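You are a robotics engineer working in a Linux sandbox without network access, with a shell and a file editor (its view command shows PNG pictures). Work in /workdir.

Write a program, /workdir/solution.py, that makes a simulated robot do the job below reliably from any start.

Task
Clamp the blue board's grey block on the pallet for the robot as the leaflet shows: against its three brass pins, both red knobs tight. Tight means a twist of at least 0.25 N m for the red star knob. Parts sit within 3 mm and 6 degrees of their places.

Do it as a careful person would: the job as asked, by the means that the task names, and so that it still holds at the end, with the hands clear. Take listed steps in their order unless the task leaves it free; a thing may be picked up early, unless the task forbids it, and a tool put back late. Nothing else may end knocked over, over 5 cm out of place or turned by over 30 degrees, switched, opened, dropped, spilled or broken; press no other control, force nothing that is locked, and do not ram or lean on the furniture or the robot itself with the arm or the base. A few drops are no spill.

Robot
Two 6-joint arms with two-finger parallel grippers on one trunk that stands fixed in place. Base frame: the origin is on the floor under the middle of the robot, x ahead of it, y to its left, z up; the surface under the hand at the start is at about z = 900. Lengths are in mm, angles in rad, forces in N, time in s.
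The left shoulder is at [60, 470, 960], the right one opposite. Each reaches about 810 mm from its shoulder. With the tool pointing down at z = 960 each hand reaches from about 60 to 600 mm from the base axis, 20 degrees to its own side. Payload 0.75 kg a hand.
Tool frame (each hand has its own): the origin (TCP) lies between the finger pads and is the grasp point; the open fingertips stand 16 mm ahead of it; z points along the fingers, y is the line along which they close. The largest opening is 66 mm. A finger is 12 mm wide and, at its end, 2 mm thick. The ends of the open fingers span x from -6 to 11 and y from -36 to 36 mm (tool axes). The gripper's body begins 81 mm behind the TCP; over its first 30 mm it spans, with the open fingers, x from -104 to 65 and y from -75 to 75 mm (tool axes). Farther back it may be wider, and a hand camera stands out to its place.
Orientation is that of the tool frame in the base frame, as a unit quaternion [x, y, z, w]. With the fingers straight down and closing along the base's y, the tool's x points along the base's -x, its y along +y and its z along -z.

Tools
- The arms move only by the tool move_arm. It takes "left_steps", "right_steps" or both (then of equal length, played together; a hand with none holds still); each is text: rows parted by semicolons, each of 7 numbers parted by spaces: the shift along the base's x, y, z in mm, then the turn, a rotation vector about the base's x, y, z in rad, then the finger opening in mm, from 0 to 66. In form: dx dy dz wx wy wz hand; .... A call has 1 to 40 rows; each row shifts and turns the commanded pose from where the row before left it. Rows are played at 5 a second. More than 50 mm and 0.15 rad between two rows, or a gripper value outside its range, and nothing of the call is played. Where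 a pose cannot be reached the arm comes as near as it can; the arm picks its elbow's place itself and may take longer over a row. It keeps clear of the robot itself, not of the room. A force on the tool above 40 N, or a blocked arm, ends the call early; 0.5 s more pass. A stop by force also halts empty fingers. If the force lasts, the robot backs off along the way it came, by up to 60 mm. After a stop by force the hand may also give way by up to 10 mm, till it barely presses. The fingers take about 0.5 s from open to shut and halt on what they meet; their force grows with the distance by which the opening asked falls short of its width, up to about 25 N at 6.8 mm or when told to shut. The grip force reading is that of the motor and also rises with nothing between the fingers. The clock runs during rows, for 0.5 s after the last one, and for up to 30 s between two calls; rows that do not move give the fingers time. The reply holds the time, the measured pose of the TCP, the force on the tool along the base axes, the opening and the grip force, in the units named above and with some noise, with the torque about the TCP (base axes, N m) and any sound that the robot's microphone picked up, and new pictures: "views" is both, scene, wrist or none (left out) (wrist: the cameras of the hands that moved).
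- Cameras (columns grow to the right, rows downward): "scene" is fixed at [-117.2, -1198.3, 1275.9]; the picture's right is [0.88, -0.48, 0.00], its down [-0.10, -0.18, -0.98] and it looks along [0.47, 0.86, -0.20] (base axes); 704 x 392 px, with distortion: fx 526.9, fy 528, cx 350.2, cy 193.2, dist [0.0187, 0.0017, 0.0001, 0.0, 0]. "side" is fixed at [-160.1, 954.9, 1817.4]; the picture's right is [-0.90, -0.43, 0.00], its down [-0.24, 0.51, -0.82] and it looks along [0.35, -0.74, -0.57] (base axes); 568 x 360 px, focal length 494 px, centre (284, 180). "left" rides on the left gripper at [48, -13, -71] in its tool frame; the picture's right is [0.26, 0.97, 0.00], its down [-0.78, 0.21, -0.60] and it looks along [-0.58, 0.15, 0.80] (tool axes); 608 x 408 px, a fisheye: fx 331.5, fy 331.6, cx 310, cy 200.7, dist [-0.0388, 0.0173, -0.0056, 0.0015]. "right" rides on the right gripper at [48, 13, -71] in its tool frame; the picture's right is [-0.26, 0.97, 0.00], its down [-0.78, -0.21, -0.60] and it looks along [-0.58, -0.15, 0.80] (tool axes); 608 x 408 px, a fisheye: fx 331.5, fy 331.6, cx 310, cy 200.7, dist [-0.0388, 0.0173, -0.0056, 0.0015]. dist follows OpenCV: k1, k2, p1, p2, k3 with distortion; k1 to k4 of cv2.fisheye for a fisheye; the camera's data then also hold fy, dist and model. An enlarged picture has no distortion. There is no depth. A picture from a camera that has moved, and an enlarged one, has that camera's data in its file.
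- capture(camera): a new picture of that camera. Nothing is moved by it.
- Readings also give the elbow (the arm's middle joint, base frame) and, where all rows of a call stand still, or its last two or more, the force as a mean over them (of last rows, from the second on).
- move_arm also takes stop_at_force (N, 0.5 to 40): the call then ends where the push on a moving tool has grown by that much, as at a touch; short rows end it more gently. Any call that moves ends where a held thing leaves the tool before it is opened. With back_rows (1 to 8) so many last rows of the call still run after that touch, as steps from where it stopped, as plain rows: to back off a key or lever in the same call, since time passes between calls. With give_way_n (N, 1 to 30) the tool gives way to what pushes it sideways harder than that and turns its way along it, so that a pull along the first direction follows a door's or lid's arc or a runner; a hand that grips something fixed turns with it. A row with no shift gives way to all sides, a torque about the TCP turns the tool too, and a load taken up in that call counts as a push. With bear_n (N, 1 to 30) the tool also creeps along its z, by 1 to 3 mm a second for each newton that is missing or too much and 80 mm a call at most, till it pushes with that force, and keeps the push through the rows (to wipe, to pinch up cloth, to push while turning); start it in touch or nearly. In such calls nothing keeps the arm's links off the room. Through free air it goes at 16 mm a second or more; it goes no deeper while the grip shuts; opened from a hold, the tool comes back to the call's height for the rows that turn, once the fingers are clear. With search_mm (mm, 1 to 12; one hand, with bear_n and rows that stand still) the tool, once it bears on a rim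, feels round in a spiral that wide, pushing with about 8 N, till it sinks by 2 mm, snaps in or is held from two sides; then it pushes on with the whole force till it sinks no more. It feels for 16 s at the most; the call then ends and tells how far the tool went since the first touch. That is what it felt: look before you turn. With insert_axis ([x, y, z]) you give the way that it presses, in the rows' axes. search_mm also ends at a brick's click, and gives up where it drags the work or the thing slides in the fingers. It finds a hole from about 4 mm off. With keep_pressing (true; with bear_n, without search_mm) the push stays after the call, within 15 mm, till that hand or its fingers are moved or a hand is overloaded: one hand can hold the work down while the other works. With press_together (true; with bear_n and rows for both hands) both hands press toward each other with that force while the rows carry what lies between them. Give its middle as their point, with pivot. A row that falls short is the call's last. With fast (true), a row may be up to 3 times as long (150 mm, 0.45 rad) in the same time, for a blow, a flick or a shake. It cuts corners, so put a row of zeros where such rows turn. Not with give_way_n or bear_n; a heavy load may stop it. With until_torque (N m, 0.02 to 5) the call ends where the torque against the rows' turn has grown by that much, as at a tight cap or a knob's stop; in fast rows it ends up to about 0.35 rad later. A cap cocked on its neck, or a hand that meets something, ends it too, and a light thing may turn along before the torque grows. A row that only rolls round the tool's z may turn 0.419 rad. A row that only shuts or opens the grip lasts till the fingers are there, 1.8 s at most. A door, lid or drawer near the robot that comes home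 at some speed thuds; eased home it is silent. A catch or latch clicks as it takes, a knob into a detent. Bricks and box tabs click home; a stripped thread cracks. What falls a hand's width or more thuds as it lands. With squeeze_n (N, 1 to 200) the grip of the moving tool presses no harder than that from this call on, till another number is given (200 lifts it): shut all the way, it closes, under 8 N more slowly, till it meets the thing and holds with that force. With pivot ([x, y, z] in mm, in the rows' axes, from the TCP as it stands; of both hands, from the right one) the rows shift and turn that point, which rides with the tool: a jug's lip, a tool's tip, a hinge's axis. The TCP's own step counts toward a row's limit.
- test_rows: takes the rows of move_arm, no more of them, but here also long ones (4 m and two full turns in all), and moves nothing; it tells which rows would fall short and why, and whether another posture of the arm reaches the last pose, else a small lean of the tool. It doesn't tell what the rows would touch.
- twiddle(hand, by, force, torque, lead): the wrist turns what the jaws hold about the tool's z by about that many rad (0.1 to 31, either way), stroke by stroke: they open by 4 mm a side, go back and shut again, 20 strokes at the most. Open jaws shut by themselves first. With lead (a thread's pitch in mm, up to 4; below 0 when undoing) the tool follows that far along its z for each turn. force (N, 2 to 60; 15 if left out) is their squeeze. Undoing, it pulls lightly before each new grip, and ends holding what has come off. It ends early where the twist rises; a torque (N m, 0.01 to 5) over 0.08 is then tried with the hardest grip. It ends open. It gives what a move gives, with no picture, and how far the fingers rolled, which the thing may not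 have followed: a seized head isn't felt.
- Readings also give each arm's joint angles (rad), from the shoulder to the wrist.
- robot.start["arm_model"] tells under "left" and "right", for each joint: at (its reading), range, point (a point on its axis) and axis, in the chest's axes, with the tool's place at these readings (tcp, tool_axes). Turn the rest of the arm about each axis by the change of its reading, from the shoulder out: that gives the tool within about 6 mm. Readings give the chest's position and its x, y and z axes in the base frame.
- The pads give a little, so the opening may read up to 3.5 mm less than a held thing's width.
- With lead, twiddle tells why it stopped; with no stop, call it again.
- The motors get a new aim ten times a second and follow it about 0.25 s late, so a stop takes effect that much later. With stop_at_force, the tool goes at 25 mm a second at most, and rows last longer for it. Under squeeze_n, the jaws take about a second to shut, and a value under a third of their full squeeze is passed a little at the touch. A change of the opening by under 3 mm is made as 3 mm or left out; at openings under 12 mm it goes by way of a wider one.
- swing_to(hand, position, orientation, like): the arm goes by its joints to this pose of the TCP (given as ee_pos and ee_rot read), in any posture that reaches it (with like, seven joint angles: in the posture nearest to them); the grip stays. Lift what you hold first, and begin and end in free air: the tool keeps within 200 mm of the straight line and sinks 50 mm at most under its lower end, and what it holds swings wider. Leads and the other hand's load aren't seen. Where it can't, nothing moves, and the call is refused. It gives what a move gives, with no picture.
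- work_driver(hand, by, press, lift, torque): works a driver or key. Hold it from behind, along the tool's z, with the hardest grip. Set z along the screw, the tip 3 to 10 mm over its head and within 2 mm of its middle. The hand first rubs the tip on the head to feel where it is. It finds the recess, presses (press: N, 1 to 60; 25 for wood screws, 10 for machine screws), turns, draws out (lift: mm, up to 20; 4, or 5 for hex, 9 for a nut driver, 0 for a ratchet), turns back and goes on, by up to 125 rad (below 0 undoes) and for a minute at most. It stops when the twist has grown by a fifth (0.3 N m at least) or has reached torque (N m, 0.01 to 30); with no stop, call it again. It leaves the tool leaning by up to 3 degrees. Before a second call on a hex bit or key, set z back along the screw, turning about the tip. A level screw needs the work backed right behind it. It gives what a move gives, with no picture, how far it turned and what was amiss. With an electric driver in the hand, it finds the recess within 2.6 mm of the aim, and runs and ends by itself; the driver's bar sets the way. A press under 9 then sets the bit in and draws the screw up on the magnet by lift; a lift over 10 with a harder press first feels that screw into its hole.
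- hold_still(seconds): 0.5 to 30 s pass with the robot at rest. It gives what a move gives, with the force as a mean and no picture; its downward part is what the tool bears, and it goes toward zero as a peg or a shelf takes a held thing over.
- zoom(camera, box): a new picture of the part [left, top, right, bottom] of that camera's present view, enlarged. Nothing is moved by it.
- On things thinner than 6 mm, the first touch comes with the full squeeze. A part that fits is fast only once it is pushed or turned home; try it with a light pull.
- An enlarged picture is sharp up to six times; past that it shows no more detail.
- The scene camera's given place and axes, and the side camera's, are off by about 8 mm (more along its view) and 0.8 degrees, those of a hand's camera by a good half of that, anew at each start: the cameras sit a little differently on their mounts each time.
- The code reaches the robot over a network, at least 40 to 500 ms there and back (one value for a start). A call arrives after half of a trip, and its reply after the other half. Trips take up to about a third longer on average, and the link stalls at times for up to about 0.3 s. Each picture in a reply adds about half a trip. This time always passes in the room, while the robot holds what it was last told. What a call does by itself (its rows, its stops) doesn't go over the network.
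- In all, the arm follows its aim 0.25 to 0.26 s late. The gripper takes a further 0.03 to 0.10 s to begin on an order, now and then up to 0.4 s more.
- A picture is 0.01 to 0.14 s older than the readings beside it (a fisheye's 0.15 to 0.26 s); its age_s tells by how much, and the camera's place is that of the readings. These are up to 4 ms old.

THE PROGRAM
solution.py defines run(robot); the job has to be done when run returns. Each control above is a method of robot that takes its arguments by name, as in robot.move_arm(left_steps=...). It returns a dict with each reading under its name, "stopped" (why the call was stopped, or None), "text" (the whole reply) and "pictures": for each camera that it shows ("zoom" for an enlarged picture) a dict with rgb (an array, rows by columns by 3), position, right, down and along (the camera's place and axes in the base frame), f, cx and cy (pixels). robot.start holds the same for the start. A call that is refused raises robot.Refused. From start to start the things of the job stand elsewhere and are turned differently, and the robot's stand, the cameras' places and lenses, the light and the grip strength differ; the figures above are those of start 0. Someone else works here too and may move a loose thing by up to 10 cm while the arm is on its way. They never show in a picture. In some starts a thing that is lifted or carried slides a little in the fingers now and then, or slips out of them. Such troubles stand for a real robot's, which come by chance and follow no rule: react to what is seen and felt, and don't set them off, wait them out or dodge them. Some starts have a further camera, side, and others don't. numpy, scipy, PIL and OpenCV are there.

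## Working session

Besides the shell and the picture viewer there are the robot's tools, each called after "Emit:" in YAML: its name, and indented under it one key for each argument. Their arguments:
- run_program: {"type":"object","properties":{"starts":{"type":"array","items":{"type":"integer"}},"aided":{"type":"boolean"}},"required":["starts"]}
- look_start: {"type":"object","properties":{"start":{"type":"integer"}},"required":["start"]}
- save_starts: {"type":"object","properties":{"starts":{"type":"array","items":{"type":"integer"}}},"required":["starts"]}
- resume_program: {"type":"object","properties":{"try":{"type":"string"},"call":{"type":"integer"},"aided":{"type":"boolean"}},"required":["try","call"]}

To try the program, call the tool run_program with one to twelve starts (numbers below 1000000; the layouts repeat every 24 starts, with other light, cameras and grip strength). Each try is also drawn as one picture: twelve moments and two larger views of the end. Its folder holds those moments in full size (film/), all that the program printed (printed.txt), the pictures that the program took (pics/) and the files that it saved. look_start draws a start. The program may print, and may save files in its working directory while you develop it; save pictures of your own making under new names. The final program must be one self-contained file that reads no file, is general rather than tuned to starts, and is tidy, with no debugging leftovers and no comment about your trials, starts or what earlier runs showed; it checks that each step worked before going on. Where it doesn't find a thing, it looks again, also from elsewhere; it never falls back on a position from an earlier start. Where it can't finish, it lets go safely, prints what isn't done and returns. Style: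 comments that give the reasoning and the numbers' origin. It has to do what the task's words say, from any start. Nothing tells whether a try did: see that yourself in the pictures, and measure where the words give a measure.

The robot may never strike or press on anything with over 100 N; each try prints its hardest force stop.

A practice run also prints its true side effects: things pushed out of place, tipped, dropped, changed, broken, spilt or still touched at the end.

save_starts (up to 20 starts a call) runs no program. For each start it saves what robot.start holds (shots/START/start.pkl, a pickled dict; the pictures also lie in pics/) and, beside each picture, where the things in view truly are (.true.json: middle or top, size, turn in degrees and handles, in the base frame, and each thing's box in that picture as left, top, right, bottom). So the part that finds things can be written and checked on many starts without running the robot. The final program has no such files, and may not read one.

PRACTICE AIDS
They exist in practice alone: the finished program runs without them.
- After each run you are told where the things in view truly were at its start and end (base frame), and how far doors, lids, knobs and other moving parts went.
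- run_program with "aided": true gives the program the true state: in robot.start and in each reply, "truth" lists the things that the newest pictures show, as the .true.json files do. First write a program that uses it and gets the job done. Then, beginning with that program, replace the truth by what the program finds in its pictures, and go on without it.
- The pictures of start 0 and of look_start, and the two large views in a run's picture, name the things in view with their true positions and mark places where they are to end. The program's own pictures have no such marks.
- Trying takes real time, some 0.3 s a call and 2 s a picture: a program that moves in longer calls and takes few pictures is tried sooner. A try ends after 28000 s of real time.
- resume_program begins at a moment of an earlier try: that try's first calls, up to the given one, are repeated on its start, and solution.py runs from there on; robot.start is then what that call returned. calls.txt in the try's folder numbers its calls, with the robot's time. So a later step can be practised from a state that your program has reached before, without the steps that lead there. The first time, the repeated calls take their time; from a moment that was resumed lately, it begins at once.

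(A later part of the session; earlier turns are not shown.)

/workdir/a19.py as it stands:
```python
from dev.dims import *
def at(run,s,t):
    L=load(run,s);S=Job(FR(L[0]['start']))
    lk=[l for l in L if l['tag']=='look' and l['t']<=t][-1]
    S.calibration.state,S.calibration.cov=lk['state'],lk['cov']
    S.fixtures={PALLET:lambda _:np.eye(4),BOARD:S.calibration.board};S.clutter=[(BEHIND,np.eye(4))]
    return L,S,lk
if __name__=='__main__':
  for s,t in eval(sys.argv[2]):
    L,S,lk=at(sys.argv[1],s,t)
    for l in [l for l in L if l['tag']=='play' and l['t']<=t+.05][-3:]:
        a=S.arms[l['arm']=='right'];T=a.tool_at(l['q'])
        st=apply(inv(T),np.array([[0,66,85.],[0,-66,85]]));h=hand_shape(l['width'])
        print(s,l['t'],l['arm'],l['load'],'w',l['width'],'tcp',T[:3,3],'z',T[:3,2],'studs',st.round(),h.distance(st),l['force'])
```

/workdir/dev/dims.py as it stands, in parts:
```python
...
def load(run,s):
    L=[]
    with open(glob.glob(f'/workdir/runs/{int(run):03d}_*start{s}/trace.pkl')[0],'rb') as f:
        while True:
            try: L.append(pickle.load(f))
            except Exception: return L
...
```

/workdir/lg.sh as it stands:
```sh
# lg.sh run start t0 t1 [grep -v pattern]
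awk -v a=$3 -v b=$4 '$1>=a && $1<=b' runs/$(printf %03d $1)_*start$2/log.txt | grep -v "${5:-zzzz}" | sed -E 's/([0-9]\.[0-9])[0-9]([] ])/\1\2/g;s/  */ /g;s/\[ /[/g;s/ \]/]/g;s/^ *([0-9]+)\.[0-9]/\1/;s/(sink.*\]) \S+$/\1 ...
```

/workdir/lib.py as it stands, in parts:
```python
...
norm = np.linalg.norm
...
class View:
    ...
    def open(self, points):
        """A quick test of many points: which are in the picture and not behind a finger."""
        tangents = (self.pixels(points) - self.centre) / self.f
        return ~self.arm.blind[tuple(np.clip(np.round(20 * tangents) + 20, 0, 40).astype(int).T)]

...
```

```bash
cd /workdir; cp -r src src_v16; for s in 0 1 3 5 9 2 7; do echo == $s; grep -E "SETBACK|STOPPED" runs/016_start$s/log.txt | cut -c1-130 | sed 's/  */ /g' | grep -v "SETBACK the .* arm was stopped"; done
```

```text
== 0
 588.8 STOPPED right stopped in row 6 (right hand): the held thing left the tool; the commanded pose is now the measured one 
 941.6 STOPPED left stopped in row 24 (left hand): the torque grew by the amount asked; the commanded pose is now the measured one
 961.2 SETBACK the hand has lost the knob
 989.7 STOPPED left stopped in row 2 (left hand): the arm was blocked (hand on something outside); the commanded pose is now the m
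1002.1 STOPPED left it fell short t: 1002.1
1021.2 STOPPED left stopped in row 3 (left hand): the arm was blocked; the commanded pose is now the measured one 
1026.7 STOPPED left it fell short t: 1026.7
1032.4 STOPPED left it fell short t: 1032.4
1041.9 STOPPED left stopped in row 18 (left hand): the arm was blocked; the commanded pose is now the measured one 
1044.8 STOPPED left it fell short t: 1044.8
1047.4 STOPPED left it fell short t: 1047.4
1050.3 STOPPED left it fell short t: 1050.3
== 1
 682.3 STOPPED right stopped in row 5 (right hand): the held thing left the tool; the commanded pose is now the measured one 
 682.3 SETBACK a knob is not in the fingers
 980.4 STOPPED left stopped in row 7 (left hand): the torque grew by the amount asked; the commanded pose is now the measured one 
1310.0 STOPPED left stopped in row 10 (left hand): the torque grew by the amount asked; the commanded pose is now the measured one
1335.7 SETBACK the hand has lost the knob
1352.3 SETBACK a knob is not where it was
1384.3 STOPPED left stopped in row 3 (left hand): the torque grew by the amount asked; the commanded pose is now the measured one 
== 3
 260.8 SETBACK a pillar is nowhere to be seen
 371.8 SETBACK a pillar is nowhere to be seen
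1251.7 STOPPED left stopped in row 9 (left hand): the torque grew by the amount asked; the commanded pose is now the measured one 
1597.0 STOPPED left stopped in row 8 (left hand): the torque grew by the amount asked; the commanded pose is now the measured one 
1633.1 SETBACK a knob is not where it was
1665.3 STOPPED left stopped in row 2 (left hand): the torque grew by the amount asked; the commanded pose is now the measured one 
== 5
 906.9 STOPPED left stopped in row 9 (left hand): the torque grew by the amount asked; the commanded pose is now the measured one 
1277.1 STOPPED left stopped in row 10 (left hand): the torque grew by the amount asked; the commanded pose is now the measured one
1310.6 STOPPED left it fell short t: 1310.6
1344.7 STOPPED left it fell short t: 1344.7
1350.0 SETBACK no strap lies so that it can be gripped
1496.2 STOPPED left stopped in row 3 (left hand): the torque grew by the amount asked; the commanded pose is now the measured one 
1520.9 STOPPED left stopped in row 3 (left hand): the torque grew by the amount asked; the commanded pose is now the measured one 
1536.2 SETBACK no pillar lies so that it can be gripped
1539.7 SETBACK no pillar lies so that it can be gripped
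1542.7 SETBACK no pillar lies so that it can be gripped
1545.8 SETBACK no pillar lies so that it can be gripped
1818.5 STOPPED left stopped in row 3 (left hand): the torque grew by the amount asked; the commanded pose is now the measured one 
1840.9 STOPPED left stopped in row 3 (left hand): the torque grew by the amount asked; the commanded pose is now the measured one 
1853.9 SETBACK no pillar lies so that it can be gripped
1858.6 SETBACK no pillar lies so that it can be gripped
1861.7 SETBACK no pillar lies so that it can be gripped
1865.0 SETBACK no pillar lies so that it can be gripped
2170.0 SETBACK a pin is nowhere to be seen
2339.5 STOPPED left stopped in row 3 (left hand): the torque grew by the amount asked; the commanded pose is now the measured one 
2363.5 STOPPED left stopped in row 3 (left hand): the torque grew by the amount asked; the commanded pose is now the measured one 
== 9
 702.9 SETBACK a knob is not where it was
1120.1 STOPPED left stopped in row 3 (left hand): the torque grew by the amount asked; the commanded pose is now the measured one 
1149.2 STOPPED left stopped in row 3 (left hand): the torque grew by the amount asked; the commanded pose is now the measured one 
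1167.0 SETBACK a knob is not where it was
1199.9 STOPPED left stopped in row 3 (left hand): the torque grew by the amount asked; the commanded pose is now the measured one 
1667.6 STOPPED right stopped in row 3 (right hand): the torque grew by the amount asked; the commanded pose is now the measured on
1693.4 SETBACK the hand has lost the knob
1714.9 SETBACK a knob is not where it was
1762.0 STOPPED right stopped in row 3 (right hand): the torque grew by the amount asked; the commanded pose is now the measured on
1792.8 STOPPED right stopped in row 8 (right hand): the torque grew by the amount asked; the commanded pose is now the measured on
1834.4 STOPPED right stopped in row 3 (right hand): the torque grew by the amount asked; the commanded pose is now the measured on
1869.8 STOPPED right stopped in row 2 (right hand): the torque grew by the amount asked; the commanded pose is now the measured on
== 2
 361.1 SETBACK a block is not where it was
1025.7 STOPPED left stopped in row 24 (left hand): the torque grew by the amount asked; the commanded pose is now the measured one
1479.1 STOPPED left stopped in row 6 (left hand): the torque grew by the amount asked; the commanded pose is now the measured one 
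== 7
 201.4 STOPPED left stopped in row 8 (left hand): the held thing left the tool; the commanded pose is now the measured one 
 201.4 SETBACK a pin is not in the fingers
1046.1 STOPPED left stopped in row 7 (left hand): the torque grew by the amount asked; the commanded pose is now the measured one 
1286.7 STOPPED left stopped in row 26 (left hand): the torque grew by the amount asked; the commanded pose is now the measured one
1413.7 STOPPED left stopped in row 28 (left hand): the torque grew by the amount asked; the commanded pose is now the measured one
1510.2 STOPPED left stopped in row 26 (left hand): the torque grew by the amount asked; the commanded pose is now the measured one
1545.8 STOPPED left stopped in row 3 (left hand): the torque grew by the amount asked; the commanded pose is now the measured one 
```

```bash
cd /workdir; ./lg.sh 16 0 575 625 "sink\|reg"; echo ...; ./lg.sh 16 0 925 1003 "sink"
```

```text
580 refit [64] strap 85 0.7 [-0.4 -0.2 -0.1 -0.3 0.1 0.1]
586 shut 25.8 5.2 24.80
588 STOPPED right stopped in row 6 (right hand): the held thing left the tool; the commanded pose is now the measured one 
588 SETBACK the right arm was stopped: stopped in row 6 (right hand): the held thing left the tool; the commanded pose is now the measured one
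610 search strap 2919 3 0.80@[-148. -434. 8.] 0.52@[-148. -469. 8.] 0.46@[-148. -457. 8.] 0.44@[-148. -438. 8.]
610 plan strap [-148. -434. 8.] 2 4.4r>[0. -66. 70.]
610 MOVE strap right 30.0 38.0 [-148. -434. 8.] [0. -66. 70.]
617 refit [68] strap 88 0.7 [0.0 0.5 0.4 -0.3 0.1 0.0]
624 shut 25.8 3.5 24.90
...
925 stroke -148.7 98.8 36.8 [-7.8 6.9 -0.1] [-0.0 0.2 0.1] None
931 refit [91] knob 91 0.5 [0.1 0.1 -0.0 0.0 -0.1 -1.1]
941 STOPPED left stopped in row 24 (left hand): the torque grew by the amount asked; the commanded pose is now the measured one 
941 stroke -126.4 98.1 36.8 [2.8 0.8 5.7] [0.2 0.3 -0.5] stopped in row 24 (left hand): the torque grew by the amount asked; the commanded pose is now
944 tighten -0.9 36.8 [4.6 -7.8 -10.9] [-0.2 -0.0 0.4]
945 tighten -2.7 36.8 [3.7 -7.8 -9.7] [-0.0 -0.1 0.5]
946 tighten -4.3 37.1 [3.2 -6.7 -8.5] [0.0 0.0 0.5]
948 tighten -7.2 37.4 [1.7 -5.9 -9.4] [0.0 -0.0 0.5]
949 tighten -9.5 37.4 [1.2 -4.7 -7.8] [0.1 0.0 0.5]
950 tighten -12.0 37.4 [0.2 -3.6 -8.6] [0.1 0.0 0.4]
952 tighten -14.4 37.7 [-1.6 -2.1 -7.8] [0.1 0.0 0.4]
953 tighten -17.1 37.7 [-2.6 -1.1 -9.6] [0.0 0.0 0.5]
954 tighten -19.7 37.7 [-2.7 -1.9 -6.9] [0.2 0.0 0.4]
961 refit [92] knob 82 0.1 [-3.5 -1.2 -0.6 0.1 0.6 4.2]
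961 SETBACK the hand has lost the knob
966 SCREW left 45.0 390.0 240.00
968 refit [93] knob 38 0.0 [-2.5 -1.3 -0.3 -0.1 -0. 1.6]
972 reg 94 pallet True 103 0.6 [0.4 -2.1 1.7 -0.5 -0.9 -1.1]
977 reg 95 pallet False 123 0.8 [0.4 0.5 0.9 -0.0 0.0 0.0]
977 refit [94, 95] knob 141 0.7 [-1.6 0.1 -0.8 -0.4 -0.2 18.8]
981 refit [96] knob 67 0.6 [-0.8 1.3 0.0 -0.5 0.1 0.4]
989 STOPPED left stopped in row 2 (left hand): the arm was blocked (hand on something outside); the commanded pose is now the measured one 
989 SETBACK the left arm was stopped: stopped in row 2 (left hand): the arm was blocked (hand on something outside); the commanded pose is now the mea
992 plan knob [-17. -461. 18.] 9 infr>[-17. -461. 18.] 5.1r>[0. -66. 98.]
992 plan knob [-3. 69. 97.] 59 5.2l>[0. 66. 98.] 6.9l>[0. -66. 98.]
992 MOVE knob left 15.8 51.0 [-3. 69. 97.] [0. 66. 98.]
998 refit [97] knob 66 0.6 [0.2 2.9 0.7 0.8 -0.0 -0.0]
1002 STOPPED left it fell short t: 1002.1
1002 SETBACK the left arm was stopped: it fell short
```

```bash
cd /workdir; cat a30.py; cat a22.py; cat a32.py; cat tr.py
```

```text
from a19 import *
run,s,t0,t1=sys.argv[1],int(sys.argv[2]),float(sys.argv[3]),float(sys.argv[4])
L,S,lk=at(run,s,t0)
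K={k.name:k for k in KINDS+[HANDLE,TIN]}
for l in L:
    if l['tag']=='look' and l['t']<=t1: S.calibration.state=l['state']
    if l['tag']=='play' and t0<=l['t']<=t1:
        a=S.arms[l['arm']=='right'];T=a.tool_at(l['q']);h=hand_shape(l['width'])
        d=sorted((h.distance(apply(inv(T)@P,K[n].points)).min().round(),n) for n,P in lk['parts'])[:2]
        print(round(l['t'],1),l['arm'][0],len(l['steps']),'w',l['width'],'tcp',T[:3,3].round(),'z',T[:3,2],'q',l['q'],'lag',((l['aim']-l['q'])*1000).round(),[(float(x),n) for x,n in d])
from dev.dims import *
L=load(sys.argv[1],sys.argv[2]);ns=eval(sys.argv[3])
V=[l for l in L if l['tag']=='view' and l['n'] in ns]
grid([l['pic']['rgb'] for l in V],cols=int(sys.argv[4]),size=int(sys.argv[5]),labels=[f"{l['n']}{l['arm'][0]}" for l in V])
# montage of views with fixtures: run [(start,n),...]
from a19 import *
ims=[]
for s,n in eval(sys.argv[2]):
    l=[l for l in load(sys.argv[1],s) if l['tag']=='view' and l['n']==n][0]
    L,S,lk=at(sys.argv[1],s,l['t']+.01);K={k.name:k for k in KINDS+[HANDLE,TIN]}
    v=S.view(feed(S,l));th=[(K[a],T) for a,T in lk['parts']]
    im=draw(v,S.things(),th);im=draw(v,th,im=im)
    im=cv2.resize(im,(480,420));cv2.putText(im,'%d:%d t%.0f'%(s,l['n'],l['t']),(5,20),0,.7,(255,255,0),2);ims.append(im)
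while len(ims)%3: ims.append(ims[0]*0)
cv2.imwrite('m.png',np.vstack([np.hstack(ims[i:i+3]) for i in range(0,len(ims),3)])[...,::-1])
import json,glob,pickle,sys
for s in map(int,sys.argv[1:]):
    T={}
    for f in glob.glob(f'shots/{s}/pics/*.true.json'):
        for t in json.load(open(f))['things']:
            T[(t['name'],tuple(t['centre']))]=t
    d=pickle.load(open(f'shots/{s}/start.pkl','rb'))
    print('==',s,list(d['pictures']),d['right_ee_pos'],d['left_ee_pos'],d['chest position'],d['arm_model']['right']['point'][1], d['pictures']['right']['f'],d['pictures']['right']['rgb'].shape,d['pictures']['right'].get('model'))
    print('; '.join(f"{k[0].split()[-1]} {[int(v) for v in k[1]]} y{t.get('yaw'):.0f} t{t.get('tilt')}"+(f" {t['size']}" if 'block' in k[0] else '') for k,t in sorted(T.items()) if any(w in k[0] for w in('pin','pillar','block','board','pallet'))))
```

```bash
cd /workdir; cat > tg.py <<'E'
import sys,re,glob
run=int(sys.argv[1])
for s in sys.argv[2:]:
    print('==',s);cur=None
    for line in open(glob.glob(f'runs/{run:03d}_*start{s}/log.txt')[0]):
        w=line.replace('[',' ').replace(']',' ').split()
        if len(w)<2: continue
        if w[1]=='SCREW': print('\n',w[0],'SCREW',*w[2:],end='')
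        if w[1]=='stroke' and (w[11]!='None' or float(w[10])>0.3): print('\n ',w[0],'stroke %.0f z%.1f F(%.0f %.0f %.0f) M%.2f'%tuple(float(w[i]) for i in(2,3,5,6,7,10)),w[11][:4],end=': ')
        if w[1]=='tighten': print('%.0f/%.0f'%(-float(w[2]),100*float(w[9])),end=' ')
        if w[1]=='SETBACK' and 'knob' in line: print('SB',w[3],end='')
    print()
E
python3 tg.py 16 0 1 3 5 9 2 6 7
```

```text
== 0

 699.9 SCREW left 45.00 390.00 240.00
  941.6 stroke -126 z98.2 F(3 1 6) M-0.50 stop: 1/42 3/55 4/58 7/55 10/52 12/49 14/48 17/53 20/42 SB hand
 966.8 SCREW left 45.00 390.00 240.00
== 1
SB knob
 799.3 SCREW left 0.00 485.00 165.00
  980.4 stroke -254 z99.0 F(1 -1 -0) M-0.09 stop: 0/34 2/48 4/50 6/58 8/64 
 1043.3 SCREW left 37.50 375.00 250.00
  1310.0 stroke -45 z97.5 F(1 2 -1) M-0.35 stop: 1/28 3/28 6/49 8/59 10/46 12/50 15/52 17/43 20/34 23/29 26/10 29/14 31/22 34/39 36/42 38/47 SB hand
 1342.9 SCREW left 37.50 375.00 250.00SB knob
 1371.5 SCREW left 37.50 375.00 250.00
  1384.3 stroke -1 z98.7 F(1 2 -0) M-0.34 stop: 1/53 3/67 5/71 
== 3

 1073.3 SCREW left 0.00 485.00 165.00
  1251.7 stroke -267 z99.2 F(5 -2 3) M-0.16 stop: 0/27 1/45 3/48 5/54 8/62 10/69 
 1338.6 SCREW left 37.50 375.00 255.00
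  1597.0 stroke -37 z98.3 F(2 -0 0) M-0.33 stop: 1/32 3/28 6/33 8/47 10/40 13/41 15/45 18/50 20/52 23/58 25/68 SB knob
 1653.2 SCREW left 37.50 380.00 250.00
  1665.3 stroke -1 z98.2 F(-1 4 -0) M-0.35 stop: 1/52 2/66 5/84 
== 5

 723.2 SCREW left 0.00 485.00 165.00
  906.9 stroke -268 z99.3 F(6 -3 5) M-0.25 stop: 0/20 2/45 3/52 6/59 8/65 
 971.6 SCREW left 37.50 370.00 255.00
  1277.1 stroke -47 z98.2 F(0 0 5) M-0.40 stop: 1/25 4/36 6/42 9/51 11/53 13/56 16/58 
 1476.2 SCREW left 37.50 375.00 255.00
  1496.2 stroke -2 z98.5 F(-1 4 -1) M-0.46 stop: 1/49 2/71 5/78 
 1511.0 SCREW left 0.00 490.00 170.00
  1520.9 stroke -3 z98.3 F(4 -2 4) M-0.41 stop: -0/6 0/44 1/67 3/73 
 1790.6 SCREW left 0.00 490.00 170.00
  1818.5 stroke -2 z98.1 F(4 -3 6) M-0.28 stop: -0/9 -0/42 1/71 3/81 
 1833.1 SCREW left 37.50 375.00 255.00
  1840.9 stroke -1 z98.3 F(-0 4 -0) M-0.33 stop: 1/73 3/62 
 2317.3 SCREW left 0.00 490.00 170.00
  2339.5 stroke -2 z97.7 F(3 -1 3) M-0.34 stop: -0/8 -0/39 0/73 2/87 
 2354.4 SCREW left 37.50 375.00 255.00
  2363.5 stroke -2 z98.1 F(-0 3 -0) M-0.38 stop: 1/58 2/86 
== 9
SB knob
 784.9 SCREW left 52.50 370.00 275.00
  1107.4 stroke -90 z98.4 F(-9 3 0) M0.39 None: 
  1120.1 stroke -8 z98.1 F(1 1 0) M-0.30 stop: 2/58 4/48 6/52 9/49 11/50 13/52 16/67 19/26 21/40 23/34 26/28 29/29 32/21 34/27 36/30 38/45 
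  1149.2 stroke -1 z98.3 F(2 0 -2) M-0.26 stop: 2/55 4/55 6/68 9/58 SB knob
 1186.0 SCREW left 52.50 370.00 275.00
  1199.9 stroke -3 z97.8 F(4 -0 -2) M-0.15 stop: 1/60 4/49 6/66 8/56 
 1265.0 SCREW right 52.50 440.00 360.00
  1667.6 stroke -10 z97.3 F(2 3 0) M-0.25 stop: 2/24 4/26 7/24 10/49 12/43 14/55 17/48 19/40 22/40 24/41 27/38 29/38 32/34 34/30 37/29 40/31 SB hand
 1701.7 SCREW right 52.50 440.00 360.00SB knob
 1749.2 SCREW right 52.50 440.00 360.00
  1762.0 stroke -1 z97.7 F(0 2 -1) M-0.17 stop: 2/39 4/44 6/53 9/50 11/46 14/30 16/32 20/33 22/17 25/23 27/19 29/29 31/32 34/37 36/53 39/49 
  1792.8 stroke -27 z97.6 F(1 2 4) M-0.18 stop: 2/62 4/54 6/43 9/40 12/39 15/44 17/38 20/27 22/33 24/31 27/48 
  1820.0 stroke -61 z97.8 F(-4 -8 -0) M0.53 None: 
  1834.4 stroke -2 z97.6 F(-0 2 -4) M-0.14 stop: 2/42 4/42 6/45 9/41 11/43 14/41 16/34 19/28 22/32 24/20 27/28 29/19 31/51 34/56 36/48 38/62 
  1869.8 stroke -1 z97.6 F(-3 -1 0) M-0.32 stop: 2/46 4/52 7/50 9/39 11/41 14/39 17/27 20/31 22/37 24/41 27/49 29/52 31/59 33/59 
== 2

 802.9 SCREW left 7.50 425.00 240.00
  1025.7 stroke -126 z98.5 F(3 -2 6) M-0.17 stop: 0/27 0/61 2/75 
 1138.8 SCREW left 37.50 380.00 265.00
  1479.1 stroke -26 z98.5 F(1 2 -0) M-0.42 stop: 2/43 4/39 6/51 9/56 11/45 13/59 15/64 
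== 6

 480.5 SCREW left 0.00 510.00 190.00
  653.9 stroke -264 z99.5 F(1 -1 1) M-0.13 stop: 0/22 1/42 3/51 5/55 8/63 10/61 
 712.2 SCREW left 0.00 490.00 170.00
  890.1 stroke -260 z99.2 F(1 0 0) M-0.15 stop: 0/25 2/41 4/48 6/51 8/54 10/65 12/69 
== 7

 837.9 SCREW left 0.00 505.00 185.00
  1046.1 stroke -258 z99.4 F(7 -2 4) M-0.15 stop: 0/23 1/44 4/50 6/57 8/63 
 1172.3 SCREW left 15.00 410.00 250.00
  1286.7 stroke -135 z104.2 F(1 -0 5) M-0.05 stop: 1/8 4/14 6/10 9/10 12/10 14/10 
  1413.7 stroke -146 z100.9 F(2 0 6) M-0.08 stop: 1/9 4/12 
  1510.2 stroke -134 z98.5 F(3 0 5) M-0.20 stop: 1/22 3/23 6/27 8/33 10/35 13/28 15/42 
  1545.8 stroke -2 z97.8 F(-3 4 -0) M-0.34 stop: 0/39 2/50 5/60 7/68 
```

```bash
cd /workdir; cat a23.py; cat > a36.py <<'E'
# true pallet pose changes and knob yaw over time
from dev.dims import *
run=sys.argv[1]
for s in sys.argv[2:]:
    L=load(run,s);last=None;print('==',s)
    lines=open(glob.glob(f'runs/{int(run):03d}_*start{s}/log.txt')[0]).read().split('\n')
    ev=[(float(x.split()[0]),' '.join(x.split()[1:5])) for x in lines if 'MOVE' in x or 'SCREW' in x]
    for l in L:
        if l['tag']=='truth':
            for t in l['things']:
                if t['name']=='steel pallet':
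                    p=np.r_[t['centre'][:2],t['yaw']]
                    if last is not None and np.abs(p-last[1]).max()>0.9:
                        print(' %.0f-%.0f'%(last[0],l['t']),p-last[1],[e[1] for e in ev if e[0]<l['t']][-1:])
                    last=l['t'],p
print(t)
E
python3 a36.py 16 0 1 3 5 9 2 6 7
```

```text
# list true moves of parts not explained by holding
from dev.dims import *
for s in map(int,sys.argv[2:]):
    L=load(sys.argv[1],s);last={};out=[]
    for l in L:
        if l['tag']=='truth':
            for t in l['things']:
                k=t.get('id') or t['name']
                p=np.array(t['centre']);ps=last.setdefault(k,[])
                if ps and min(norm(p-q) for q in ps)>2.5 and l['t']>150: out.append(f"{l['t']:.0f}:{k.split()[-1]}{p.round().astype(int).tolist()}t{t['tilt']}")
                if not ps or min(norm(p-q) for q in ps)>2.5: ps.append(p)
    print(s,*out)
== 0
 831-848 [-1.  0.  0.] ['SCREW left 45.00 390.00']
 848-865 [1. 0. 0.] ['SCREW left 45.00 390.00']
 865-882 [-1.  0.  0.] ['SCREW left 45.00 390.00']
 882-898 [1. 0. 0.] ['SCREW left 45.00 390.00']
 932-961 [-2.  1.  1.] ['SCREW left 45.00 390.00']
== 1
 1271-1286 [-1.  0.  0.] ['SCREW left 37.50 375.00']
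 1303-1336 [-3.  2. -1.] ['SCREW left 37.50 375.00']
== 3
 1365-1378 [-2.  1.  0.] ['SCREW left 37.50 375.00']
 1378-1393 [-1.  1. -1.] ['SCREW left 37.50 375.00']
 1422-1435 [ 0. -1.  0.] ['SCREW left 37.50 375.00']
 1577-1591 [-1.  1.  0.] ['SCREW left 37.50 375.00']
 1591-1617 [-3.  1. -2.] ['SCREW left 37.50 375.00']
== 5
 1195-1212 [-2.  1.  0.] ['SCREW left 37.50 370.00']
 1271-1292 [-2.  1. -1.] ['SCREW left 37.50 370.00']
 1299-1317 [ 1. -1.  0.] ['MOVE knob left 29.61']
 1335-1350 [0. 1. 0.] ['MOVE knob left 29.54']
== 9
== 2
 1415-1434 [-1.  0.  0.] ['SCREW left 37.50 380.00']
 1464-1496 [-2.  1. -1.] ['SCREW left 37.50 380.00']
== 6
== 7
 1227-1249 [-1.  0.  0.] ['SCREW left 15.00 410.00']
 1329-1353 [-1.  0.  0.] ['SCREW left 15.00 410.00']
{'name': 'pallet leaflet', 'centre': [738.0, 227.0, 1033.0], 'size': [420.0, 193.0, 265.0], 'yaw': -89.0, 'tilt': 0, 'foot_top_z': [900.0, 1165.0]}
```

```bash
cd /workdir; cat > a37.py <<'E'
# true knob turn per stroke vs hand turn
from dev.dims import *
run=sys.argv[1];last_n=int(sys.argv[2])
for s in sys.argv[3:]:
    L=load(run,s);print('==',s)
    lines=[x.replace('[',' ').replace(']',' ').split() for x in open(glob.glob(f'runs/{int(run):03d}_*start{s}/log.txt')[0])]
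    st=[]
    for w in lines:
        if len(w)>1 and w[1]=='SCREW': lean=w[3]
        if len(w)>1 and w[1]=='stroke': st.append([float(w[0]),float(w[2]),0,float(w[0]),lean,float(w[4]),0])
        if len(w)>1 and w[1]=='tighten': st[-1][2]=float(w[2]);st[-1][3]=float(w[0]);st[-1][6]=max(st[-1][6],float(w[9]))
    tr=[(l['t'],[t for t in l['things'] if 'knob' in t['name'] and t['centre'][2]>1000]) for l in L if l['tag']=='truth']
    for i,(t0,a,b,t1,lean,w,M) in enumerate(st):
        if not any(x[2] for x in st[i:i+last_n+1]): continue
        A=[k for t,k in tr if t<t0 and k][-1];B=([k for t,k in tr if t>t1 and k]+[[]])[0]
        d=[((q['yaw']-p['yaw']-(a+b)+180)%360-180+a+b) for p in A for q in B if abs(p['centre'][1]-q['centre'][1])<20]
        print(' %.0f lean %s w%.1f hand %.0f %.0f M%.2f knob'%(t0,lean,w,a,b,M),*['%.0f'%x for x in d])
E
python3 a37.py 16 1 0 1 3 5 9 2 6
```

```text
== 0
 925 lean 45.00 w36.8 hand -149 0 M0.00 knob -150
 942 lean 45.00 w36.8 hand -126 -20 M0.58 knob -126
== 1
 955 lean 0.00 w36.6 hand -300 0 M0.00 knob -300
 980 lean 0.00 w36.9 hand -254 -8 M0.64 knob -261
 1297 lean 37.50 w36.6 hand -118 0 M0.00 knob -0 -120
 1310 lean 37.50 w36.6 hand -45 -38 M0.59 knob -1 -51
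 1384 lean 37.50 w36.9 hand -1 -5 M0.71 knob 0 -2
== 3
 1225 lean 0.00 w36.5 hand -299 0 M0.00 knob -299
 1252 lean 0.00 w36.5 hand -267 -10 M0.69 knob -276
 1585 lean 37.50 w36.7 hand -119 0 M0.00 knob -122 -0
 1597 lean 37.50 w36.5 hand -37 -25 M0.68 knob -56 -2
 1665 lean 37.50 w36.7 hand -1 -5 M0.84 knob -4 0
== 5
 881 lean 0.00 w36.5 hand -300 0 M0.00 knob -300
 907 lean 0.00 w36.7 hand -268 -8 M0.65 knob -275
 1266 lean 37.50 w36.5 hand -89 0 M0.00 knob 0 -90
 1277 lean 37.50 w36.5 hand -47 -16 M0.58 knob -1 -58
 1496 lean 37.50 w36.7 hand -2 -5 M0.78 knob -0 -3
 1521 lean 0.00 w36.5 hand -3 -3 M0.73 knob -5 0
 1818 lean 0.00 w36.5 hand -2 -3 M0.81 knob -3 0
 1841 lean 37.50 w36.7 hand -1 -3 M0.73 knob -0 -1
 2340 lean 0.00 w36.7 hand -2 -2 M0.87 knob -2 0
 2364 lean 37.50 w36.9 hand -2 -2 M0.86 knob 0 -1
== 9
 1107 lean 52.50 w36.8 hand -90 0 M0.00 knob -89
 1120 lean 52.50 w37.0 hand -8 -38 M0.67 knob -15
 1149 lean 52.50 w37.0 hand -1 -9 M0.68 knob -1
 1200 lean 52.50 w37.3 hand -3 -8 M0.66 knob -1
 1658 lean 52.50 w36.8 hand -60 0 M0.00 knob -0 -61
 1668 lean 52.50 w36.8 hand -10 -40 M0.55 knob 0 -22
 1762 lean 52.50 w37.2 hand -1 -39 M0.53 knob 0 -3
 1793 lean 52.50 w37.3 hand -27 -27 M0.62 knob 0 -2
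 1820 lean 52.50 w36.8 hand -61 0 M0.00 knob 0 0
 1834 lean 52.50 w37.4 hand -2 -38 M0.62 knob 0 -2
 1870 lean 52.50 w37.4 hand -1 -33 M0.59 knob -0 -2
== 2
 1007 lean 7.50 w36.9 hand -179 0 M0.00 knob -180
 1026 lean 7.50 w36.9 hand -126 -2 M0.75 knob -128
 1459 lean 37.50 w36.6 hand -90 0 M0.00 knob -0 -92
 1479 lean 37.50 w36.6 hand -26 -15 M0.64 knob -1 -38
== 6
 630 lean 0.00 w36.5 hand -300 0 M0.00 knob -300
 654 lean 0.00 w36.5 hand -264 -10 M0.63 knob -273
 865 lean 0.00 w36.5 hand -300 0 M0.00 knob -360 -301
 890 lean 0.00 w36.8 hand -260 -12 M0.69 knob -360 -272
```

```bash
cd /workdir; cat > a38.py <<'E'
# total true angle of each knob from placing to end
from dev.dims import *
run=sys.argv[1]
for s in sys.argv[2:]:
    L=load(run,s)
    lines=[x.replace('[',' ').replace(']',' ').split() for x in open(glob.glob(f'runs/{int(run):03d}_*start{s}/log.txt')[0])]
    tr=[(l['t'],l['things']) for l in L if l['tag']=='truth']
    for w in lines:
        if len(w)>2 and w[1]=='pull':
            t=float(w[0])
            leans=[x[3] for x in lines if len(x)>2 and x[1]=='SCREW' and float(x[0])>t][:1]
            t0,A=[(tt,k) for tt,k in tr if tt<t][-1]
            k=max((q for q in A if 'knob' in q['name']),key=lambda q:q['centre'][2])
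            py=[q['yaw'] for tt,B in tr for q in B if q['name']=='steel pallet' and tt<t][-1]
            tot=0;y=k['yaw'];seq=[];p0=py
            for tt,B in tr:
                if tt>t:
                    py=([q['yaw'] for q in B if q['name']=='steel pallet']+[py])[0]
                    for q in B:
                        if 'knob' in q['name'] and norm(np.subtract(q['centre'],k['centre'])[:2])<25:
                            tot+=(q['yaw']-y-20)%360-340;y=q['yaw']
                            if not seq or seq[-1]!=tot-(py-p0): seq.append(tot-(py-p0))
            P=[l for l in L if l['tag']=='play' and t0-3<l['t']<t]
            i0=[l for l in P if l['t']<=t0][-1:] or P[:1]
            print(s,'%.0f'%t,leans,'tilt',k['tilt'],[int(x) for x in seq[:1]+seq[-6:]])
E
python3 a38.py 16 0 1 3 5 9 2 6 7
```

```text
0 693 ['45.00'] tilt 2 [-46, -1396, -1547, -1696, -1846, -1996, -2123]
1 793 ['0.00'] tilt 1 [-45, -660, -959, -1259, -1559, -1859, -2120]
1 1037 ['37.50'] tilt 1 [-46, -1716, -1836, -1956, -2076, -2126, -2128]
3 1067 ['0.00'] tilt 1 [-45, -1245, -1545, -1844, -2120, -2121, -2120]
3 1312 ['37.50'] tilt 1 [-45, -2073, -2191, -2311, -2433, -2487, -2491]
3 1332 ['37.50'] tilt 0 [-45, -1712, -1830, -1950, -2072, -2126, -2130]
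5 717 ['0.00'] tilt 0 [-45, -1545, -1845, -2120, -2125, -2128, -2130]
5 966 ['37.50'] tilt 1 [-47, -1980, -2070, -2127, -2130, -2131, -2132]
9 779 ['52.50'] tilt 0 [-43, -1928, -2018, -2107, -2122, -2123, -2124]
9 1258 ['52.50'] tilt 1 [-46, -2102, -2124, -2127, -2129, -2131, -2133]
2 797 ['7.50'] tilt 1 [-44, -1652, -1831, -2011, -2139, -2138, -2139]
2 1132 ['37.50'] tilt 0 [-43, -1699, -1790, -1907, -1999, -2091, -2128]
6 474 ['0.00'] tilt 1 [-47, -649, -949, -1249, -1549, -1849, -2122]
6 706 ['0.00'] tilt 1 [-47, -655, -954, -1254, -1554, -1855, -2127]
7 830 ['0.00'] tilt 2 [-46, -954, -1254, -1554, -1854, -2119, -2120]
7 1165 ['15.00'] tilt 0 [-47, -1531, -1683, -1834, -1983, -2130, -2139]
```

```bash
cd /workdir; export OMP_NUM_THREADS=1; ./lg.sh 16 0 981 1240 "reg\|STOPPED\|search\|plan" | cut -c1-110 | head -50; python3 a30.py 16 0 984 1027 | sed 's/  */ /g' | cut -c1-170
```

```text
981 refit [96] knob 67 0.6 [-0.8 1.3 0.0 -0.5 0.1 0.4]
983 s 0.0 [-19.5 16.2 21.7 -9.3 14.6 8.6] 1.5 [2.1 -3.5 3.5]
984 s 0.0 [-12.3 -1.0 25.1 -3.2 8.9 -0.0] 1.1 [2.4 -4.7 3.6]
985 s 0.0 [-12.0 -0.9 25.4 -3.2 8.8 -0.0] 1.3 [2. -3.2 3.1]
986 s 0.0 [-11.9 -0.8 25.4 -3.2 8.8 -0.0] 1.3 [1.9 -4.3 3.5]
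987 s 0.0 [-4.6 -13.8 28.5 0.7 3.4 -4.4] 0.3 [1.6 -4.6 2.4]
988 s 0.0 [2.9 -36.7 15.1 8.4 -4.6 -9.0] 3.2 [1.2 -5. 5.]
989 SETBACK the left arm was stopped: stopped in row 2 (left hand): the arm was blocked (hand on something out
992 MOVE knob left 15.8 51.0 [-3. 69. 97.] [0. 66. 98.]
998 refit [97] knob 66 0.6 [0.2 2.9 0.7 0.8 -0.0 -0.0]
1001 s 0.0 [1.3 -33.8 43.3 -8.5 -37.3 82.1] -1.5 [-0.3 -0.9 -1.3]
1002 SETBACK the left arm was stopped: it fell short
1005 MOVE knob left 30.4 51.0 [-2. 72. 98.] [0. 66. 98.]
1016 refit [98] knob 57 0.5 [0.8 -4.2 -0.3 0.1 0.0 0.5]
1019 s 0.0 [11.3 -10.0 51.7 5.6 6.4 3.8] -2.7 [-2.4 3.6 -5.2]
1021 SETBACK the left arm was stopped: stopped in row 3 (left hand): the arm was blocked; the commanded pose i
1026 SETBACK the left arm was stopped: it fell short
1032 SETBACK the left arm was stopped: it fell short
1041 SETBACK the left arm was stopped: stopped in row 18 (left hand): the arm was blocked; the commanded pose 
1047 SETBACK the left arm was stopped: it fell short
1100 fingers right 370 0.9 [-0.8 1.2 -1.9 0.1 -0.1 0.3] [0.5 0.9 1.2]
1134 fingers left 365 0.9 [0.3 -0.2 0.9 0.0 -0.1 0.1] [1.0 0.8 1.8]
1134 SURVEY pallet 2409 0.45
1134 SURVEY board 2110 0.82
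984.6 l 2 w 65.5 tcp [-15. 63. 130.] z [ 0.47 0.35 -0.81] q [-1.03 0.99 0.3 0.71 1.85 -1.52] lag [ -61. 3. 148. 207. -142. -64.] [(10.0, 'knob'), (29.0, 'strap')]
985.5 l 1 w 65.5 tcp [-15. 63. 130.] z [ 0.47 0.35 -0.81] q [-1.03 0.99 0.3 0.71 1.85 -1.52] lag [ -78. -37. 270. 298. -231. -127.] [(10.0, 'knob'), (29.0, 'strap')]
986.3 l 1 w 65.5 tcp [-15. 63. 130.] z [ 0.47 0.35 -0.81] q [-1.03 0.99 0.3 0.71 1.85 -1.52] lag [ -94. -78. 391. 389. -320. -190.] [(10.0, 'knob'), (29.0, 'strap')]
987.2 l 1 w 65.5 tcp [ -7. 50. 133.] z [ 0.58 0.35 -0.74] q [-1.07 1.01 0.3 0.82 1.78 -1.47] lag [ -77. -141. 512. 369. -346. -300.] [(10.0, 'knob'), (32.0, 'strap')]
988.1 l 1 w 65.5 tcp [ 0. 27. 120.] z [ 0.7 0.38 -0.6 ] q [-1.12 1.09 0.3 1. 1.71 -1.44] lag [ -18. -226. 635. 208. -316. -424.] [(2.0, 'knob'), (25.0, 'strap')]
989.7 l 2 w 65.5 tcp [ 1. 28. 120.] z [ 0.71 0.39 -0.59] q [-1.12 1.09 0.3 1. 1.7 -1.44] lag [0. 0. 0. 0. 0. 0.] [(2.0, 'knob'), (26.0, 'strap')]
990.7 l 0 w 65.5 tcp [ 1. 28. 120.] z [ 0.71 0.39 -0.59] q [-1.12 1.09 0.3 1. 1.71 -1.44] lag [-0. 0. 0. 0. -1. 2.] [(2.0, 'knob'), (26.0, 'strap')]
992.4 l 4 w 65.5 tcp [ -2. 34. 159.] z [ 0.73 0.35 -0.59] q [-1.12 1.02 0.3 1. 1.7 -1.44] lag [ 1. 6. 0. -0. 4. 2.] [(31.0, 'knob'), (55.0, 'strap')]
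998.5 l 16 w 65.5 tcp [ 0. 38. 148.] z [ 0.69 0.35 -0.63] q [-1.1 1.02 0.3 0.96 1.72 -1.33] lag [ 349. -270. 245. -1015. -130. 1631.] [(24.0, 'knob'), (46.0, 'strap')]
1000.4 l 0 w 50.5 tcp [ -1. 39. 150.] z [ 0.69 0.35 -0.64] q [-1.1 1.02 0.3 0.95 1.72 -1.32] lag [ 25. -32. 25. -18. -28. 19.] [(25.0, 'knob'), (47.0, 'strap')]
1001.2 l 7 w 50.5 tcp [ -1. 38. 150.] z [ 0.69 0.34 -0.64] q [-1.1 1.02 0.3 0.94 1.72 -1.31] lag [ 237. -419. 522. -662. -433. 1013.] [(25.0, 'knob'), (47.0, 'strap')]
1002.1 l 5 w 50.5 tcp [ -1. 38. 156.] z [ 0.69 0.33 -0.64] q [-1.1 1. 0.3 0.94 1.71 -1.3 ] lag [0. 0. 0. 0. 0. 0.] [(29.0, 'knob'), (51.0, 'strap')]
1003.4 l 0 w 60.6 tcp [ -1. 38. 159.] z [ 0.69 0.32 -0.64] q [-1.1 1. 0.3 0.94 1.71 -1.3 ] lag [-0. 5. 0. 1. 3. 1.] [(31.0, 'knob'), (54.0, 'strap')]
1005.1 l 4 w 60.6 tcp [ -5. 45. 189.] z [ 0.71 0.29 -0.65] q [-1.1 0.94 0.3 0.93 1.71 -1.31] lag [-1. -9. 0. 7. -2. 3.] [(54.0, 'knob'), (78.0, 'strap')]
1016.7 l 29 w 65.5 tcp [ 4. 60. 155.] z [ 0.4 0.07 -0.91] q [-0.93 0.9 0.3 0.42 1.72 2.28] lag [ -4. -328. 614. 23. -452. -83.] [(27.0, 'knob'), (51.0, 'strap')]
1018.6 l 0 w 50.5 tcp [ 4. 58. 155.] z [ 0.4 0.06 -0.91] q [-0.93 0.9 0.3 0.42 1.72 2.28] lag [ -4. -36. 25. 23. -25. -27.] [(28.0, 'knob'), (51.0, 'strap')]
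1019.5 l 1 w 50.5 tcp [ 4. 58. 155.] z [ 0.4 0.06 -0.91] q [-0.93 0.9 0.3 0.42 1.72 2.28] lag [ -10. -250. 420. 27. -300. -86.] [(28.0, 'knob'), (51.0, 'strap')]
1021.2 l 3 w 50.5 tcp [ 4. 59. 155.] z [ 0.4 0.06 -0.91] q [-0.92 0.9 0.3 0.42 1.72 2.28] lag [0. 0. 0. 0. 0. 0.] [(28.0, 'knob'), (52.0, 'strap')]
1022.3 l 0 w 60.6 tcp [ 4. 59. 155.] z [ 0.4 0.06 -0.91] q [-0.92 0.9 0.3 0.42 1.72 2.28] lag [0. 0. 0. 0. 0. 0.] [(28.0, 'knob'), (52.0, 'strap')]
1024.0 l 4 w 60.6 tcp [ -0. 64. 184.] z [ 0.43 0.03 -0.9 ] q [-0.93 0.85 0.3 0.42 1.72 2.29] lag [ 1. -17. 0. -1. 0. -4.] [(53.0, 'knob'), (77.0, 'strap')]
1026.7 l 18 w 65.5 tcp [ -4. 70. 193.] z [ 0.43 0.03 -0.9 ] q [-0.93 0.83 0.3 0.43 1.75 2.26] lag [0. 0. 0. 0. 0. 0.] [(60.0, 'knob'), (86.0, 'strap')]
```

```bash
cd /workdir; export OMP_NUM_THREADS=1; python3 a30.py 16 0 954 984 | sed 's/  */ /g' | cut -c1-140; ls runs/016_start0 | head; cat > a39.py <<'E'
from a19 import *
L,S,lk=at('16',0,960)
a=S.arms[0];print(a.upper,a.fore,a.range.round(2).tolist())
for l in L:
    if l['tag']=='play' and 972<l['t']<984:
        print(l['t'],np.array(l['path']).round(2)[::2].tolist())
E
python3 a39.py
```

```text
954.6 l 2 w 37.7 tcp [ 2. 77. 105.] z [-0.29 -0.63 -0.72] q [-0.52 0.8 0.77 -0.71 1.49 1.38] lag [ -4. -4. -28. -16. 20. 61.] [(-1.0, 'knob'
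956.1 l 3 w 61.5 tcp [ -1. 77. 119.] z [-0.26 -0.65 -0.71] q [-0.52 0.76 0.79 -0.71 1.47 1.37] lag [ -3. -12. -11. 8. 10. 4.] [(6.0, 'knob')
961.2 l 20 w 61.5 tcp [-12. 62. 123.] z [ 0.55 0.45 -0.7 ] q [-1.07 1.04 0.3 0.88 1.83 -1.57] lag [ 5. 2. -9. -11. -27. -18.] [(8.0, 'knob')
962.9 l 0 w 65.5 tcp [-12. 62. 123.] z [ 0.55 0.45 -0.71] q [-1.07 1.04 0.3 0.87 1.83 -1.57] lag [ 4. 3. -9. -6. -28. -15.] [(9.0, 'knob'), 
964.0 l 4 w 65.5 tcp [-13. 65. 138.] z [ 0.56 0.43 -0.71] q [-1.07 1.01 0.3 0.88 1.84 -1.57] lag [ 5. -48. -9. -11. -31. -12.] [(12.0, 'knob
965.4 l 3 w 65.5 tcp [-13. 65. 140.] z [ 0.56 0.43 -0.71] q [-1.07 1.01 0.3 0.87 1.83 -1.57] lag [ 5. -70. -9. -13. -32. -13.] [(14.0, 'knob
966.8 l 2 w 65.5 tcp [-15. 67. 152.] z [ 0.57 0.41 -0.71] q [-1.07 0.98 0.3 0.87 1.83 -1.58] lag [ 6. -70. -9. -12. -33. -6.] [(23.0, 'knob'
968.7 l 2 w 65.5 tcp [ -3. 69. 161.] z [ 0.59 0.37 -0.71] q [-1.05 0.96 0.3 0.86 1.79 -1.53] lag [ 1. -98. 166. -17. -112. -70.] [(32.0, 'kn
972.9 l 9 w 65.5 tcp [-26. 25. 153.] z [ 0.34 -0.06 -0.94] q [-0.96 0.89 0.3 0.3 1.67 -2. ] lag [ 6. -509. 916. 45. -766. -185.] [(30.0, 'kn
977.6 l 9 w 65.5 tcp [-16. 66. 171.] z [ 0.19 -0.11 -0.98] q [-0.84 0.85 0.3 0.13 1.79 -2.8 ] lag [ 108. -348. 625. -268. -503. 159.] [(45.0
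981.7 l 11 w 65.5 tcp [-25. 97. 129.] z [ 0.16 0.25 -0.96] q [-0.9 0.94 0.3 0.37 1.98 -1.84] lag [-120. 50. 29. 459. -48. 38.] [(4.0, 'knob'
983.5 l 3 w 65.5 tcp [-22. 81. 127.] z [ 0.33 0.33 -0.89] q [-0.98 0.97 0.3 0.57 1.92 -1.64] lag [ -56. 27. 84. 154. -111. 4.] [(4.0, 'knob'
calls.txt
film
film.png
log.txt
pics
printed.txt
solution.py
trace.pkl
305.88334377667576 300.00823322035683 [[-3.01, 3.01], [-1.58, 1.38], [-0.12, 2.87], [-3.01, 3.01], [-1.79, 2.16], [-3.01, 3.01]]
972.9 [[-1.04, 0.82, 0.53, 0.78, 1.66, -1.63], [-1.02, 0.64, 0.79, 0.63, 1.43, -1.8], [-1.0, 0.54, 0.99, 0.53, 1.22, -1.95], [-0.97, 0.45, 1.13, 0.42, 1.04, -2.09], [-0.96, 0.39, 1.22, 0.35, 0.91, -2.19]]
977.6 [[-0.94, 0.81, 0.42, 0.29, 1.62, -2.07], [-0.88, 0.68, 0.64, 0.16, 1.52, -2.24], [-0.83, 0.6, 0.77, 0.04, 1.43, -2.4], [-0.77, 0.53, 0.87, -0.06, 1.34, -2.54], [-0.73, 0.5, 0.93, -0.14, 1.28, -2.64]]
981.7 [[-0.83, 0.81, 0.35, 0.13, 1.77, -2.73], [-0.86, 0.84, 0.41, 0.26, 1.8, -2.56], [-0.9, 0.85, 0.45, 0.4, 1.83, -2.38], [-0.94, 0.87, 0.45, 0.54, 1.86, -2.18], [-0.98, 0.92, 0.4, 0.7, 1.9, -1.97], [-1.02, 0.99, 0.33, 0.83, 1.93, -1.8]]
983.5 [[-1.03, 0.99, 0.38, 0.72, 1.81, -1.63]]
```

```bash
cd /workdir; export OMP_NUM_THREADS=1; ./lg.sh 16 5 1288 1352 "sink\|STOPPED" | cut -c1-120; echo; ./lg.sh 16 5 1430 1537 "sink\|STOPPED\|tight\|reg" | cut -c1-130
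```

```text
1292 reg 135 board True 147 0.9 [-0.4 0.9 1.0 0.2 0.0 -0.0]
1295 refit [135, 136] knob 157 0.6 [-4.8 2.9 1.6 0.1 0.4 4.6]
1295 plan knob [-6. -62. 100.] 5 3.9l>[0. -66. 98.]
1295 MOVE knob left 29.6 51.0 [-6. -62. 100.] [0. -66. 98.]
1299 refit [137] knob 79 0.5 [0.3 -0.3 -0.2 0.0 -0.0 -0.0]
1304 shut 36.5 -3.8 31.90
1310 SETBACK the left arm was stopped: it fell short
1314 eased [0. -0.0 131.3 -0.1 0.4 -0.2] -27.3 [-5.4 6.5 -31.5]
1317 refit [138] knob 65 0.6 [0.7 0.5 -1.2 -1.5 -1.8 0.0]
1317 plan knob [-5. -63. 100.] 5 5.1l>[0. -66. 98.]
1317 MOVE knob left 29.5 51.0 [-5. -63. 100.] [0. -66. 98.]
1319 refit [139] knob 77 0.5 [-0.1 -0.2 -0.0 -0.0 -0.1 -0.2]
1319 DOUBT 139 strap [0.3 -64.8 68.6] 102 0.13
1325 reg 140 board True 144 0.9 [0.8 -2.5 0.3 -0.2 -0.5 0.6]
1331 reg 141 pallet False 90 0.4 [1.3 1.1 1.2 0.2 -0.2 0.1]
1331 refit [140, 141] strap 219 0.4 [-1.7 -2.4 3.0 0.1 -1.3 0.7]
1335 refit [142] knob 79 0.6 [2.8 -1.8 1.9 -0.2 -1.0 0.0]
1340 shut 36.5 -2.8 31.80
1344 SETBACK the left arm was stopped: it fell short
1347 eased [0.1 -0.1 141.0 0.1 -0.0 0.0] -26.6 [-3.6 6.9 -30.5]
1350 refit [143] knob 77 0.5 [-0.1 0.1 -0.7 -1.3 -1.1 0.2]
1350 plan strap [-1. -67. 72.] 2 infl>[-1. -67. 72.]
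1350 SETBACK no strap lies so that it can be gripped

1476 search pillar 24251 13 0.46@[-22. 121. -17.] 0.13@[6. -81. 118.] 0.13@[-236. -570. -13.] 0.11@[132. 270. -15.]
1476 SCREW left 37.5 375.0 255.00
1490 refit [159] knob 84 0.6 [0.3 0.1 0.7 -0.4 -0.0 -0.6]
1496 stroke -1.8 98.5 36.7 [-1.1 4.5 -0.6] [-0.3 0.0 -0.4] stopped in row 3 (left hand): the torque grew by the amount asked; the 
1511 refit [160, 161] knob 157 0.6 [-0.8 0.0 -0.6 -0.0 0.0 2.8]
1511 SCREW left 0.0 490.0 170.00
1515 refit [162] knob 66 0.6 [-0.5 0.3 0.1 -0.2 -0.0 -0.1]
1520 stroke -2.8 98.2 36.5 [4.4 -2. 4.2] [-0.0 0.2 -0.4] stopped in row 3 (left hand): the torque grew by the amount asked; the co
1536 refit [163, 164] knob 145 0.7 [-0.1 0.0 -0.2 0.2 0.3 0.6]
1536 plan pillar [-22. 121. -17.] 2 infl>[-22. 121. -17.]
1536 SETBACK no pillar lies so that it can be gripped
```

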